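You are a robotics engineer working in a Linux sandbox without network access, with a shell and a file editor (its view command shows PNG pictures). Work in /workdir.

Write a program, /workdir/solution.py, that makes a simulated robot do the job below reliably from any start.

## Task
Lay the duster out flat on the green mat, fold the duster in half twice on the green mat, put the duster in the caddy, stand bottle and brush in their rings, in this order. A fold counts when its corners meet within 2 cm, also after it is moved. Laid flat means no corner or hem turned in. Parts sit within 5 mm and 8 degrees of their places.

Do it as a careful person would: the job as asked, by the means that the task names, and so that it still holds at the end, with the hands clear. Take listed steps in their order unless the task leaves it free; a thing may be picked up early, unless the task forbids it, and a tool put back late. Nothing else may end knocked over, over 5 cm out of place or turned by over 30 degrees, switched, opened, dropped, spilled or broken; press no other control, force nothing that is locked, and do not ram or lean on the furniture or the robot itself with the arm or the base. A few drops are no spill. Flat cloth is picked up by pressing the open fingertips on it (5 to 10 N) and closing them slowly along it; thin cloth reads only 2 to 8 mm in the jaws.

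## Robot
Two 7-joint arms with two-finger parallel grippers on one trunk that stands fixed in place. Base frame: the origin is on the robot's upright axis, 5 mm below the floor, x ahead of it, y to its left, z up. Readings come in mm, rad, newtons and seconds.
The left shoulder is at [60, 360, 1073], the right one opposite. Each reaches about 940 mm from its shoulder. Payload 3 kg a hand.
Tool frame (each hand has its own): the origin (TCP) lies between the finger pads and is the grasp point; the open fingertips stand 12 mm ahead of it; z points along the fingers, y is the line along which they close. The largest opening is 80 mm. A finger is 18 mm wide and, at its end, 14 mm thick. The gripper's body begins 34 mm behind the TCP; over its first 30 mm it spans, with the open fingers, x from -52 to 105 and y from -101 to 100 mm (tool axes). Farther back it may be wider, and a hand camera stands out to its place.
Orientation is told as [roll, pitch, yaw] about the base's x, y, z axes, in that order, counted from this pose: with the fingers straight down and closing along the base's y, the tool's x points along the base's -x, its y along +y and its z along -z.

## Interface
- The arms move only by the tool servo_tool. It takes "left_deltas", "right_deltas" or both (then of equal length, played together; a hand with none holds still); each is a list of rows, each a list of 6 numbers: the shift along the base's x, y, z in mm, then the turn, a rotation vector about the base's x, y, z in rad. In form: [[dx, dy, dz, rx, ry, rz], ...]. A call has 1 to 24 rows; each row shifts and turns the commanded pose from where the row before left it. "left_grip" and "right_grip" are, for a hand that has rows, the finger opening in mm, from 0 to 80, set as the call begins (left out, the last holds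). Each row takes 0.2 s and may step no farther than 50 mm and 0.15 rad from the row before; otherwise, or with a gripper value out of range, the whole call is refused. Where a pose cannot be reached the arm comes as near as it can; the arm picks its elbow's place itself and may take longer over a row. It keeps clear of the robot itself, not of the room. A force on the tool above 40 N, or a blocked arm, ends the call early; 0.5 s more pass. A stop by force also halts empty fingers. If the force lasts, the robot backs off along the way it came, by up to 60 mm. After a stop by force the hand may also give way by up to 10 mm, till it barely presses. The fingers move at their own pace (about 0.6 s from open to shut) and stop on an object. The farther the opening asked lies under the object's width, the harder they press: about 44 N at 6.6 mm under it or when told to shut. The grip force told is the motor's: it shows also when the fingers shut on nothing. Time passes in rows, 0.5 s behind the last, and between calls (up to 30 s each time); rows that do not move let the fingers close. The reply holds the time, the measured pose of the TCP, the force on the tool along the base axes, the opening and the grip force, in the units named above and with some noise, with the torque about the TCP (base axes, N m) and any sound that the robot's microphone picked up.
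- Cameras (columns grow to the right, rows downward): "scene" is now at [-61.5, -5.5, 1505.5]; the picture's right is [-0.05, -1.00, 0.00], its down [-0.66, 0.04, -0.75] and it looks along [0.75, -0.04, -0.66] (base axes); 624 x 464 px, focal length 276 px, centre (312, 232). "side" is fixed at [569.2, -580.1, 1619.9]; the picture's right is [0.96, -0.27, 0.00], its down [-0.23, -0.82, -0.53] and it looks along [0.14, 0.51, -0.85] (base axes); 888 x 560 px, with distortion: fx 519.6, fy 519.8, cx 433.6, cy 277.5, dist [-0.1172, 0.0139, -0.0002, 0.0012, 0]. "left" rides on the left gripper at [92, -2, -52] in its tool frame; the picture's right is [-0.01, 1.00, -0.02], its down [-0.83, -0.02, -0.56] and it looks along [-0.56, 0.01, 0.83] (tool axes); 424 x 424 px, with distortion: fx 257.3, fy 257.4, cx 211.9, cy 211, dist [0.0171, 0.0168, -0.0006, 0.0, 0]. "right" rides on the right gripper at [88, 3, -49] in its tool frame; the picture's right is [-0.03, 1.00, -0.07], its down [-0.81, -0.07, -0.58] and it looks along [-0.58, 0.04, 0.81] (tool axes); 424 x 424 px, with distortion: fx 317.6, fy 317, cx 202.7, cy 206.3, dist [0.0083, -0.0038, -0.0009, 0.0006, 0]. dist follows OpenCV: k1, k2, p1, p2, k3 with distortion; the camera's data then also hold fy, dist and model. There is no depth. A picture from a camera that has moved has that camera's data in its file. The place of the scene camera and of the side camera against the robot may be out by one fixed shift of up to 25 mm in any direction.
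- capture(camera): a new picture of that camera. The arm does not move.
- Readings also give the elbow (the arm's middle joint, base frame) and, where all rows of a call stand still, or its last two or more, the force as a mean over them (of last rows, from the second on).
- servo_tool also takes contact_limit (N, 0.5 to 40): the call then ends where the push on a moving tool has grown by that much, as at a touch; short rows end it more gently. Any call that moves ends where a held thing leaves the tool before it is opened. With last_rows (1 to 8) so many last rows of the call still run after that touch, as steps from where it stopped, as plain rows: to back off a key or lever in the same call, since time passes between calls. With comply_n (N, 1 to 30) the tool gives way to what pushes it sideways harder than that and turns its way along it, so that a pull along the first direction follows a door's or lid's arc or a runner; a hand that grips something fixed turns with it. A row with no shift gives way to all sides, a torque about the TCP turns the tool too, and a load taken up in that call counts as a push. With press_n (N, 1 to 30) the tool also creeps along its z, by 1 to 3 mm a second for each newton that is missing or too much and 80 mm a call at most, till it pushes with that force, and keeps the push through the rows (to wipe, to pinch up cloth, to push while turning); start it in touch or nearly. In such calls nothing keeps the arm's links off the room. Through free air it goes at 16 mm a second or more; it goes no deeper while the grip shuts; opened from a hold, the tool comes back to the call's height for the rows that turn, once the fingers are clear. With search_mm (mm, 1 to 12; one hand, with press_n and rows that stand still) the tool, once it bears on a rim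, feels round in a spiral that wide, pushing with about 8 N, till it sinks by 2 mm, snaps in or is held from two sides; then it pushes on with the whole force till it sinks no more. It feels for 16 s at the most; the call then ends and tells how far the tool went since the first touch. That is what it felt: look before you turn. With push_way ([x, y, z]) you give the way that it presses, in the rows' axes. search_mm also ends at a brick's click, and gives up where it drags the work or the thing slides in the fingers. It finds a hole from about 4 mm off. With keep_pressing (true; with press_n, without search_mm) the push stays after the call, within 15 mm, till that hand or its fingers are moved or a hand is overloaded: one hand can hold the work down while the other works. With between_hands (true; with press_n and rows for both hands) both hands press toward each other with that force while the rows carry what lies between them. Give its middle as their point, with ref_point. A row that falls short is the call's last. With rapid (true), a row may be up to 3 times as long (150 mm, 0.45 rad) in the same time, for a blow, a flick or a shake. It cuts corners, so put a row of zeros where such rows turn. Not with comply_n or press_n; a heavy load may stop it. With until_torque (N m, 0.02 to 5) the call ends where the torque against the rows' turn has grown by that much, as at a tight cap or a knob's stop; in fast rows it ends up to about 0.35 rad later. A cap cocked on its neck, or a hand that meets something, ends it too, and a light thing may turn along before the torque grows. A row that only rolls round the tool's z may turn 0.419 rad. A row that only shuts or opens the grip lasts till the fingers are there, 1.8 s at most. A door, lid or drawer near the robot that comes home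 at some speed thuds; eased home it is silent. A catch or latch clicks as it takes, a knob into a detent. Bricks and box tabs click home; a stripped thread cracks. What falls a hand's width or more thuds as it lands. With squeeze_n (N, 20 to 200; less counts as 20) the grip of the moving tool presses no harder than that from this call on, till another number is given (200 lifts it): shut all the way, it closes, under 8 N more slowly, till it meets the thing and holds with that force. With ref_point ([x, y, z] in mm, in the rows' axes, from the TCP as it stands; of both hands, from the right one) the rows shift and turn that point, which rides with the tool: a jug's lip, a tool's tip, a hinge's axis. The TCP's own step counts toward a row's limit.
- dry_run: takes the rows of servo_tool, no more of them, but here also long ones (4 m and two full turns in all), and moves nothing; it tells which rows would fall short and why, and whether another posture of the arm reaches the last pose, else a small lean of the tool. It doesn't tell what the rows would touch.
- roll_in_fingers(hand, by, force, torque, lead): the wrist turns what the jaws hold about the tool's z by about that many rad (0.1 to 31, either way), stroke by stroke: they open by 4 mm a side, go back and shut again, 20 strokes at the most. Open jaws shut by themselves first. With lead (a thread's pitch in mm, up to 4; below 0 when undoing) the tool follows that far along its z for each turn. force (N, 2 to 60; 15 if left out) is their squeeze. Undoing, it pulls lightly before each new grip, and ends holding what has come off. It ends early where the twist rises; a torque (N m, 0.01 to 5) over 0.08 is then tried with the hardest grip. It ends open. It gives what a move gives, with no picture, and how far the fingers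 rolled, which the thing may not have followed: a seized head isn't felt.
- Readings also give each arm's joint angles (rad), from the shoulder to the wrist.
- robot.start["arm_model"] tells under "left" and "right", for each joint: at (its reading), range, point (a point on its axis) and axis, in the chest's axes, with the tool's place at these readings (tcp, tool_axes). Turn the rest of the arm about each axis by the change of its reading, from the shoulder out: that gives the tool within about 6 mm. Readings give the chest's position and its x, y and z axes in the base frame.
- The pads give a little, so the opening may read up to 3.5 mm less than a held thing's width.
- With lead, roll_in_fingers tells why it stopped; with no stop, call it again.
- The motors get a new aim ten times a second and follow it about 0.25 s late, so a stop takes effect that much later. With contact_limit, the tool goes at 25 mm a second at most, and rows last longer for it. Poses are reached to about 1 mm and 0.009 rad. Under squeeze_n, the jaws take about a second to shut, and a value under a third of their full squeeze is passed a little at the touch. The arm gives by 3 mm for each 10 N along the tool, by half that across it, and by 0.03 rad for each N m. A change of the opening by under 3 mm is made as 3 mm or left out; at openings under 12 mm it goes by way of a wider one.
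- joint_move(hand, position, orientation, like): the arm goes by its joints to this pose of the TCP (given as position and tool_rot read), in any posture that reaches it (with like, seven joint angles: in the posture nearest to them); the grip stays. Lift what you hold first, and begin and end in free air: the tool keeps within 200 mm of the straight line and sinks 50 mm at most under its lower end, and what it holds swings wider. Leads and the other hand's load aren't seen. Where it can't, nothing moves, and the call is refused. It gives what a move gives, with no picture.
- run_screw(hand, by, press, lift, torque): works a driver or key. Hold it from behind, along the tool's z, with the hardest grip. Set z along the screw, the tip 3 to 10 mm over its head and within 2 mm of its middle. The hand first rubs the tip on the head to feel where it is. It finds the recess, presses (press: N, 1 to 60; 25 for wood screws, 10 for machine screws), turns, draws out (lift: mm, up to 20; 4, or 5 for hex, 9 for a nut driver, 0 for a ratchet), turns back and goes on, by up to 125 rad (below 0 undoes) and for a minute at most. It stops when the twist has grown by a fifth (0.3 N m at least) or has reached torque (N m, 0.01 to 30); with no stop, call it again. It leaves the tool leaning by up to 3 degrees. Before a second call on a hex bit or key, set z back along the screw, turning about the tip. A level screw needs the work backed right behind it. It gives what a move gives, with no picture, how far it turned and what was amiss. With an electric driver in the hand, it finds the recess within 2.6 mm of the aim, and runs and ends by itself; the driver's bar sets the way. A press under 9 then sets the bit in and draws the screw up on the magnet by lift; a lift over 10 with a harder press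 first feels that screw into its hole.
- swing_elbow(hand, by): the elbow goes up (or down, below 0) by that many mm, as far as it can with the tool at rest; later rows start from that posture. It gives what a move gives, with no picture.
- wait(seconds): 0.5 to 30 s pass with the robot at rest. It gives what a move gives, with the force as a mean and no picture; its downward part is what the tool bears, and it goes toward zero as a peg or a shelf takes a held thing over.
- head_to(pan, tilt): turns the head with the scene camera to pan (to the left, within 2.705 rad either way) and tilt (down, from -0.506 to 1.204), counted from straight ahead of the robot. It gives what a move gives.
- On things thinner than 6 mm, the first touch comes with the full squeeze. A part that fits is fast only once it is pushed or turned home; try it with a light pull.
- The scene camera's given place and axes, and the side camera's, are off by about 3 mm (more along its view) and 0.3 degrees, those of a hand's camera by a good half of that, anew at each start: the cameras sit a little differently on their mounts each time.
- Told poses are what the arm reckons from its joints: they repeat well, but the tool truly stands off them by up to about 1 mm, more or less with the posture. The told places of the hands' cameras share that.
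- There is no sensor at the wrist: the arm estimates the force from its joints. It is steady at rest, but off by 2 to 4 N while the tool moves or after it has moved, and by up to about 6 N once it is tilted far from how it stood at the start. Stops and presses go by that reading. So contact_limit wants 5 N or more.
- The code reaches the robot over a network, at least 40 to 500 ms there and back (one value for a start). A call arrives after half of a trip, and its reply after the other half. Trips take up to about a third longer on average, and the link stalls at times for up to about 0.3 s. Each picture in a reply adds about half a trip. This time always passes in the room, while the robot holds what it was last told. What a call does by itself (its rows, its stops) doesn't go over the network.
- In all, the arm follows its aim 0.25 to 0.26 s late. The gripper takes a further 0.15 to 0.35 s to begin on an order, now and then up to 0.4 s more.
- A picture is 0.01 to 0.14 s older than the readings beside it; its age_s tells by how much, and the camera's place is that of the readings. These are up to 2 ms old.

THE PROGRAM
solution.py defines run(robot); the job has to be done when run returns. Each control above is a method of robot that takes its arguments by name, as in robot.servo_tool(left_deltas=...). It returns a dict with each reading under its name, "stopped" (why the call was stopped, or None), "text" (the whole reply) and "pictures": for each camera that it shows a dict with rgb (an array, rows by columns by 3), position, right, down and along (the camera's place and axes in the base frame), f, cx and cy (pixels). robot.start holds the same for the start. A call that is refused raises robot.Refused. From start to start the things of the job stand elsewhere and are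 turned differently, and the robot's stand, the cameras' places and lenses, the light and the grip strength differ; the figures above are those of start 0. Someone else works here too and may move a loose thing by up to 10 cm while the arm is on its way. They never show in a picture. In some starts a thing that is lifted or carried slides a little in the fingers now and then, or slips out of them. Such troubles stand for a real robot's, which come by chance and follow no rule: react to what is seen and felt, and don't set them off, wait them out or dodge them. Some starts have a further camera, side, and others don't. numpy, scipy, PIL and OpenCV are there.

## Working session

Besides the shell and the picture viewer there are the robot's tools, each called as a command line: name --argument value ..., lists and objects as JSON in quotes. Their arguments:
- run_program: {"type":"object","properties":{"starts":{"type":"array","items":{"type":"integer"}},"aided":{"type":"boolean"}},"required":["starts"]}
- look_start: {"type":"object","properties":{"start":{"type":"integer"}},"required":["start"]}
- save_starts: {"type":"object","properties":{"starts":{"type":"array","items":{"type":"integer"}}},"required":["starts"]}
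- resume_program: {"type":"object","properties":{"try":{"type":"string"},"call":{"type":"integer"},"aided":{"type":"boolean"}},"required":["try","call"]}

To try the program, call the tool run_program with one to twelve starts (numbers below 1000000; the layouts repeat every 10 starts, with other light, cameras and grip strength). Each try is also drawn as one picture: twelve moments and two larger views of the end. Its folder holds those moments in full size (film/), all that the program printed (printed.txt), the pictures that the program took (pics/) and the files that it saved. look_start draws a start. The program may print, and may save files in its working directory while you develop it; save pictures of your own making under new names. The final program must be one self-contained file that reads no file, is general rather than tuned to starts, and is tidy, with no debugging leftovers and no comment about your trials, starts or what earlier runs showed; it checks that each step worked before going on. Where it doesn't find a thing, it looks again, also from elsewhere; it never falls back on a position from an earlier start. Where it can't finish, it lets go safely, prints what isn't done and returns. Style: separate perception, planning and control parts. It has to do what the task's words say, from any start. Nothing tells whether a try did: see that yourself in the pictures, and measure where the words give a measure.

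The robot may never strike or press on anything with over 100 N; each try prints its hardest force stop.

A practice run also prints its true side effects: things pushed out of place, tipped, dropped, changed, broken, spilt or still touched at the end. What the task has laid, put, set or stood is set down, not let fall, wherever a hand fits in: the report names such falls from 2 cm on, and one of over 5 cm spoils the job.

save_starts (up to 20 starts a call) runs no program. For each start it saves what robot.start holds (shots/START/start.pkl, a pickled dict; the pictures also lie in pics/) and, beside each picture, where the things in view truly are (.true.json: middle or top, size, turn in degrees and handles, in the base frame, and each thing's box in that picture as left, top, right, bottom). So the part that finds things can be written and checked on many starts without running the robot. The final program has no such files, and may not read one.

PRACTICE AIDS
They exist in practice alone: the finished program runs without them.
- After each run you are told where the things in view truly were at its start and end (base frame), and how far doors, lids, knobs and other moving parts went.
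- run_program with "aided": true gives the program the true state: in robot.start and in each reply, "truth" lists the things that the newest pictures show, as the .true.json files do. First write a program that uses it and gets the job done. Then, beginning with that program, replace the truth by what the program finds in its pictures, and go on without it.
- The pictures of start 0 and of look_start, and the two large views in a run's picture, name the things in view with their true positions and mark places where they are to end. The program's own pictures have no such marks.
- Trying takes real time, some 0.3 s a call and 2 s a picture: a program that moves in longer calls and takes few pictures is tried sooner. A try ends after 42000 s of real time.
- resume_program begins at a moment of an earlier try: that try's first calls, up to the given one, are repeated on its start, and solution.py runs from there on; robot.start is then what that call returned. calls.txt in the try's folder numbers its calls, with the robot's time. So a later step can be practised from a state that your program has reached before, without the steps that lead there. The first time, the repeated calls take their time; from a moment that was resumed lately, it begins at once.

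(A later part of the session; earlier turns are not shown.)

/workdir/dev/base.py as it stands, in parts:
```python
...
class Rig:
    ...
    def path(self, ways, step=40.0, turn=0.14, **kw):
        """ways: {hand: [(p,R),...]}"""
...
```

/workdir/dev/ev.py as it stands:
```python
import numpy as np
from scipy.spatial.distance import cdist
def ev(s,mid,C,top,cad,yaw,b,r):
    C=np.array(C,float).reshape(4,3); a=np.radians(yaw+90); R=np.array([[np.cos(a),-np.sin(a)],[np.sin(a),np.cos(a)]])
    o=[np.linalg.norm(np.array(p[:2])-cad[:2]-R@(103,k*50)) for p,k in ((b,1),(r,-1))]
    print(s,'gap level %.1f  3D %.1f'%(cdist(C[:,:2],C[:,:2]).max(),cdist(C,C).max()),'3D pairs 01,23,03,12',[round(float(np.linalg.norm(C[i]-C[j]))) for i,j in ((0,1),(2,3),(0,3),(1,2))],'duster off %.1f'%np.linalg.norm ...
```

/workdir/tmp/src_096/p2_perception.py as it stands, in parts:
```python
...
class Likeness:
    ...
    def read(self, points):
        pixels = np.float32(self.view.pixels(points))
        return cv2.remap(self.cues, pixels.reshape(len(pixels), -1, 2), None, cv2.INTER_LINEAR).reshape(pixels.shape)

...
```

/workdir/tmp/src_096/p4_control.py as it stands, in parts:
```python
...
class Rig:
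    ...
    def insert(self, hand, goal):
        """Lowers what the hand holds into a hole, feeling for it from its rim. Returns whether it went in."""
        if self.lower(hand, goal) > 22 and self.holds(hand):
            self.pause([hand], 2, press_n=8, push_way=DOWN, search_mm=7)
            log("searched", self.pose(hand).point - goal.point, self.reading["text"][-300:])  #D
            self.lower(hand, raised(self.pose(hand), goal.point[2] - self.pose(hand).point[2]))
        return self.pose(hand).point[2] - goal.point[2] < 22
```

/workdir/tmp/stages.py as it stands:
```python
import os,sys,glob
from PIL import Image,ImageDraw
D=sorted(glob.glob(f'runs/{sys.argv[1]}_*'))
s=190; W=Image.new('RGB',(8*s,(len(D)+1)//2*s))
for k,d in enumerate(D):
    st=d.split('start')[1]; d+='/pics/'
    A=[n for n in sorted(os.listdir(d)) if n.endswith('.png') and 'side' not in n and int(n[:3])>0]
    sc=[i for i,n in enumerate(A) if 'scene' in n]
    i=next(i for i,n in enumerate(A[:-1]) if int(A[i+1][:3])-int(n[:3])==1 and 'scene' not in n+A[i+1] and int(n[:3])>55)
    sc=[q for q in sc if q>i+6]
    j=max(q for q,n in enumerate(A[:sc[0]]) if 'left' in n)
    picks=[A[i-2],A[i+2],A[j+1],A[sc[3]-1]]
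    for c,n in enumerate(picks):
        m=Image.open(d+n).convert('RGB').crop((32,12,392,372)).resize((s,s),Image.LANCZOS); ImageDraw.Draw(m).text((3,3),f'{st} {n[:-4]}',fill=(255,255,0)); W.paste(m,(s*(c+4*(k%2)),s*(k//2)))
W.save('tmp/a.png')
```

```bash
cd /workdir && cat > tmp/e98.py <<'EOF'
import sys; sys.path.insert(0,'dev')
from ev import ev
ev(290,(663,162),[587,87,761,591,92,752,604,82,768,596,87,766],(666,158),(706,162,765),-84,(803,221,820),(815,121,797))
ev(291,(722,301),[687,196,759,696,202,749,701,202,768,689,199,766],(721,303),(756,323,762),-60,(820,417,817),(869,331,794))
ev(292,(716,168),[628,103,759,635,107,752,640,102,769,634,107,765],(714,167),(754,163,765),-95,(861,205,820),(852,103,797))
ev(293,(679,-123),[622,-218,759,627,-211,754,625,-209,773,624,-213,768],(678,-126),(716,-116,767),-76,(803,-44,822),(828,-140,799))
ev(294,(720,86),[667,-9,755,677,-6,746,675,-5,766,664,-7,762],(718,86),(756,98,759),-72,(838,178,814),(870,84,791))
ev(295,(758,79),[695,-9,750,703,-5,743,704,-3,762,705,-7,757],(757,81),(796,88,756),-79,(887,157,811),(908,57,788))
ev(296,(712,171),[634,94,743,644,103,738,643,100,755,636,95,751],(710,172),(750,172,751),-90,(854,220,806),(853,122,783))
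ev(297,(655,175),[596,84,750,604,99,746,598,89,764,597,90,758],(655,175),(694,181,759),-81,(788,245,814),(804,146,791))
ev(298,(725,235),[660,145,755,671,149,749,661,159,767,659,148,763],(723,235),(763,240,762),-83,(858,302,817),(871,204,794))
ev(299,(742,69),[645,21,761,656,22,756,650,18,774,646,19,769],(740,66),(778,54,769),-107,(890,70,824),(862,-24,801))
EOF
python tmp/e98.py; for d in runs/098_*; do echo $d $(grep -c head_to $d/calls.txt) $(wc -c < $d/printed.txt); done; python tmp/stages.py 098
```

```text
290 gap level 17.7  3D 22.9 3D pairs 01,23,03,12 [11, 10, 10, 23] duster off 5.0 bottle 1.5 brush 2.4 z 55 32
291 gap level 15.2  3D 19.6 3D pairs 01,23,03,12 [15, 13, 8, 20] duster off 2.2 bottle 0.8 brush 1.2 z 55 32
292 gap level 12.0  3D 18.4 3D pairs 01,23,03,12 [11, 9, 9, 18] duster off 2.2 bottle 1.2 brush 1.2 z 55 32
293 gap level 9.5  3D 19.2 3D pairs 01,23,03,12 [10, 6, 10, 19] duster off 3.2 bottle 1.7 brush 0.4 z 55 32
294 gap level 13.0  3D 20.6 3D pairs 01,23,03,12 [14, 12, 8, 20] duster off 2.0 bottle 0.8 brush 1.8 z 55 32
295 gap level 10.8  3D 19.1 3D pairs 01,23,03,12 [11, 6, 12, 19] duster off 2.2 bottle 0.6 brush 2.1 z 55 32
296 gap level 13.5  3D 17.3 3D pairs 01,23,03,12 [14, 9, 8, 17] duster off 2.2 bottle 2.2 brush 0.0 z 55 32
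297 gap level 17.0  3D 21.4 3D pairs 01,23,03,12 [17, 6, 10, 21] duster off 0.0 bottle 1.5 brush 1.8 z 55 32
298 gap level 14.1  3D 22.9 3D pairs 01,23,03,12 [13, 12, 9, 23] duster off 2.0 bottle 1.2 brush 1.1 z 55 32
299 gap level 11.0  3D 19.4 3D pairs 01,23,03,12 [12, 6, 8, 19] duster off 3.6 bottle 2.0 brush 0.1 z 55 32
runs/098_start290 8 0
runs/098_start291 8 0
runs/098_start292 8 0
runs/098_start293 8 0
runs/098_start294 8 0
runs/098_start295 8 0
runs/098_start296 8 0
runs/098_start297 8 0
runs/098_start298 8 0
runs/098_start299 8 0Traceback (most recent call last):
  File "/workdir/tmp/stages.py", line 9, in <module>
    i=next(i for i,n in enumerate(A[:-1]) if int(A[i+1][:3])-int(n[:3])==1 and 'scene' not in n+A[i+1] and int(n[:3])>55)
StopIteration
```

View /workdir/tmp/a.png

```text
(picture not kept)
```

```bash
cd /workdir && for d in runs/098_*; do echo $d $(ls $d/pics | grep -c png) $(grep -c capture $d/calls.txt) $(ls $d/pics | grep png | sed 's/.png//; s/_right/r/; s/_left/l/; s/_scene/S/; s/_side/s/' | tail -n +20 | tr '\n' ' ' | cut -c1-260); done
```

```text
runs/098_start290 71 67 052r 064r 076r 085r 095r 105r 114r 129r 131r 143r 152r 153l 160r 164l 167r 176r 184l 187l 193r 196r 198r 200r 210r 213S 215l 217S 227S 233l 236S 238l 240l 242l 244l 246l 248l 259S 261l 263l 265l 267l 270S 272l 274l 276l 278l 281l 284l 293S 295l 297l 299l 301l
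runs/098_start291 75 71 056r 071r 081r 092r 102r 111r 126r 135r 144r 153r 167r 169r 180r 189r 191l 197r 201l 204r 213r 221l 223l 230r 232r 234r 236r 246r 255r 258S 260l 262S 271S 277l 280S 282l 284l 286l 288l 290l 292l 302S 304l 306l 308l 310l 313S 315l 317l 319l 321l 323l 325l 335S
runs/098_start292 72 68 052r 066r 078r 088r 104r 114r 123r 137r 139r 151r 160r 161l 168r 172l 175r 184r 192l 196l 202r 204r 207r 209r 219r 227r 230S 232l 234S 244S 250l 253S 255l 257l 259l 261l 263l 265l 276S 278l 280l 282l 284l 287S 289l 291l 293l 295l 298l 300l 310S 312l 314l 316l
runs/098_start293 71 67 057r 069r 079r 089r 099r 108r 118r 127r 129r 141r 151r 152l 159r 162l 166r 175r 183l 185l 192r 194r 196r 198r 209r 212S 214l 216S 226S 233l 237S 239l 241l 243l 245l 247l 249l 260S 262l 264l 266l 268l 271S 273l 275l 277l 279l 283r 285r 294S 296l 298l 300l 303l
runs/098_start294 69 65 053r 066r 076r 091r 101r 103r 115r 125r 126l 133r 136l 140r 149r 158l 160l 167r 169r 171r 173r 183r 192r 195S 197l 199S 209S 215l 218S 220l 222l 224l 226l 228l 231l 242S 244l 246l 248l 250l 253S 255l 257l 259l 261l 263l 265l 275S 277l 279l 281l 283l
runs/098_start295 78 74 054r 066r 076r 087r 097r 106r 118r 127r 140r 149r 158r 167r 181r 190r 192r 203r 213r 214l 220r 224l 227r 236r 244l 246l 252r 254r 256r 259r 268r 277r 280S 282l 284S 293S 299l 302S 304l 306l 308l 310l 312l 314l 325S 327l 329l 331l 334l 337S 339l 341l 343l 345l
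runs/098_start296 77 73 054r 069r 079r 090r 100r 109r 118r 133r 142r 156r 165r 179r 188r 191r 202r 211r 212l 219r 222l 226r 235r 243l 246l 252r 254r 256r 258r 268r 277r 280S 282l 284S 293S 299l 302S 304l 306l 308l 310l 312l 314l 325S 327l 330l 332l 334l 337S 339l 341l 343l 345l 348l
runs/098_start297 70 66 058r 072r 082r 093r 103r 115r 117r 129r 139r 140l 147r 150l 154r 163r 172r 180l 182l 189r 191r 194r 196r 206r 209S 211l 213S 223S 229l 232S 234l 236l 238l 241l 245l 247l 258S 260l 262l 264l 267l 271S 273l 275l 277l 279l 281l 283l 293S 295l 297l 299l 301l
runs/098_start298 70 66 056r 070r 080r 089r 102r 111r 123r 125r 137r 146r 147l 154r 158l 161r 170r 178l 181l 187r 189r 192r 194r 204r 207S 209l 211S 221S 227l 230S 232l 234l 236l 238l 242l 244l 255S 257l 259l 261l 263l 266S 268l 270l 272l 274l 276l 278l 288S 290l 292l 294l 296l
runs/098_start299 70 66 054r 066r 076r 086r 095r 110r 113r 125r 134r 135l 142r 146l 149r 159r 167r 175l 178l 184r 186r 189r 191r 201r 204S 206l 208S 218S 224l 227S 229l 231l 233l 235l 237l 239l 250S 252l 254l 257l 259l 263S 265l 267l 269l 272l 276l 278l 289S 291l 293l 296l 298l
```

```bash
cd /workdir && python - <<'EOF'
s=open('tmp/stages.py').read().split('\n')
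k=next(i for i,l in enumerate(s) if l.startswith('    i=next'))
s[k]="    i=next(i for i,n in enumerate(A) if i>sc[2] and 'left' in n)-1"
open('tmp/stages.py','w').write('\n'.join(s))
EOF
python tmp/stages.py 098 && cp tmp/a.png tmp/stages_098.png
```

```text
(no output)
```

View /workdir/tmp/stages_098.png

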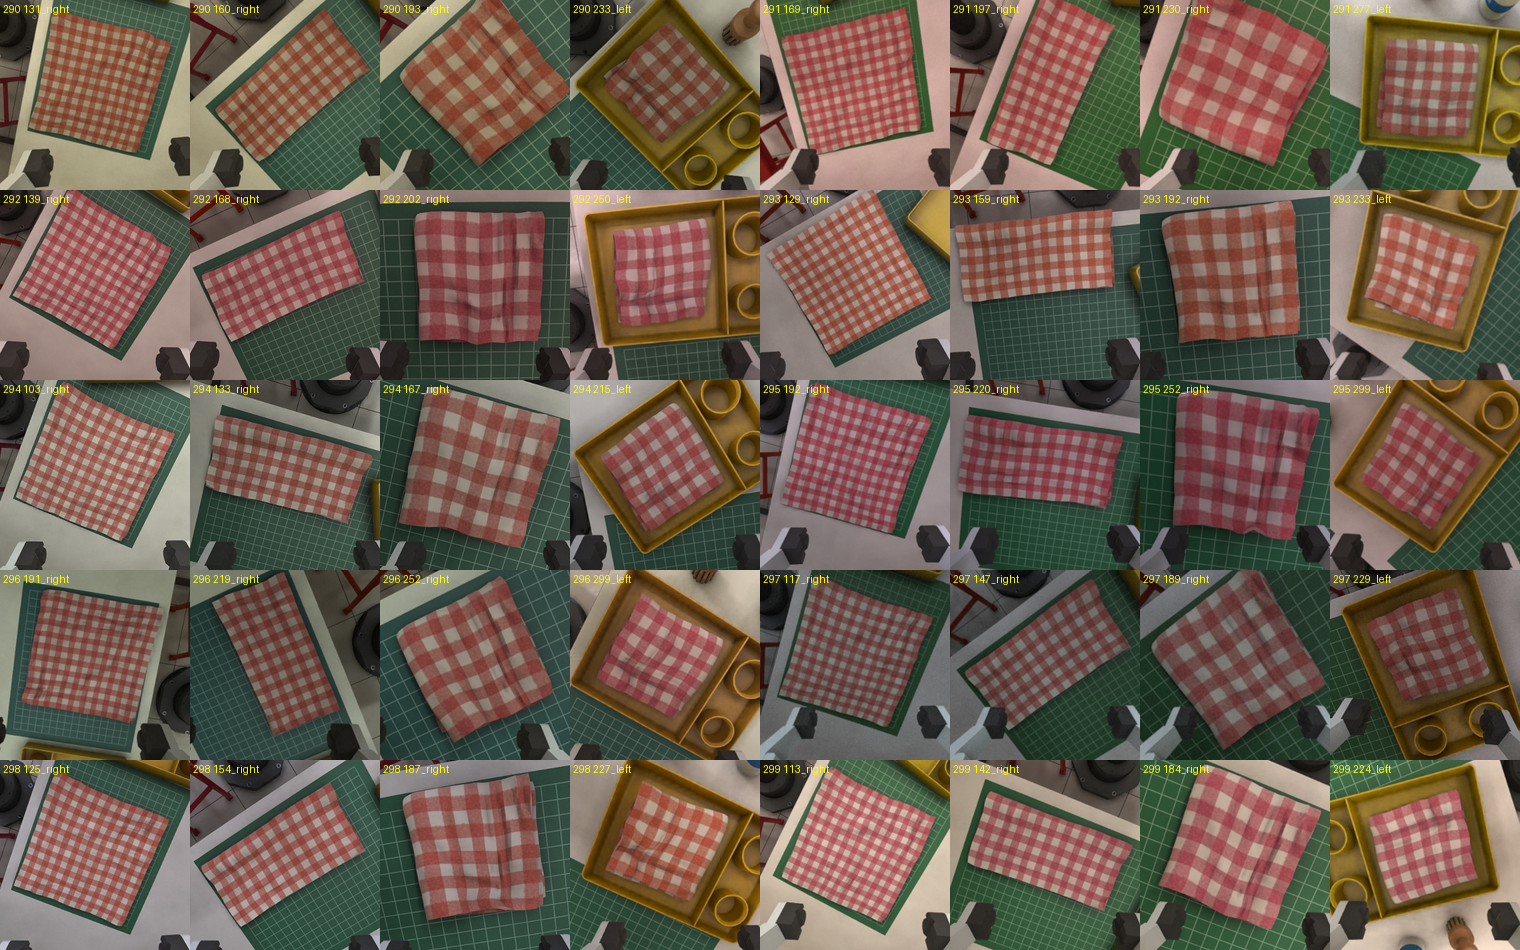

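```bash
cd /workdir && cmp solution.py runs/098_start299/solution.py && echo "same as tried"; python -m py_compile solution.py && echo compiles; grep -n -E "truth|#D|open\(|pickle|imwrite|\.save\(|np\.load|log\(\"|hook_|sleep" solution.py | head; grep -n "print(" solution.py; sed -n 1,22p solution.py; grep -n "^ *#" solution.py | grep -v -e "-----" | cut -c1-150
```

```text
same as tried
compiles
1949:        print(f"Not done, as {failure}: {', '.join(name for name, _, _ in tasks)}.")
"""Spread a duster on the mat, fold it twice, stow it in the caddy and stand bottle and brush in their rings.

Lengths are in mm and angles in rad. Once the table has been surveyed, everything is reckoned in the work
frame: origin in the middle of the mat, x away from the table's near edge, y to the left, z up.
"""
from collections import namedtuple
from contextlib import suppress
from functools import partial
from itertools import cycle, product

import cv2
import numpy as np
from scipy.ndimage import map_coordinates
from scipy.optimize import least_squares
from scipy.spatial.distance import cdist
from scipy.spatial.transform import Rotation

HANDS = ("left", "right")
SIDE = {"left": 1.0, "right": -1.0}
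AHEAD, LEFT, UP = np.eye(3)
FINGERS_DOWN = np.diag([-1.0, 1.0, -1.0])
FINGERTIP = 12.0
50:# A round part: its profile as (height, radius), the spans of height that have its colour (the top first) or are
51:# finely streaked, the height of its head, the other heights at which it can be gripped, and how the hand may roll.
72:# Geometry
180:# Perception
183:# A trim is the shift and the turn, in a camera's own axes, by which it sits off its told place.
699:# Planning
716:# Paths as (x, z) or (x, z, dip of the jaws), x counted from the table's edge, the far hem or the stack's middle.
724:# Cloth of one, two and four layers, with its half sizes, and how it is taken: it overhangs the table, the jaws come
725:# in at the height under, read at least thickness when shut, follow the path and open to release.
1236:# Control
1379:# The job
1386:# A hem is laid aside by its lap, as the layers shift against each other in the bends that follow. It follows the far
1387:# corner by its gains, as a corner that lies off also tells how much of the hem is in the jaws.
1406:    # Getting about
1468:    # Survey
1582:    # The duster
1850:    # Bottle and brush
```

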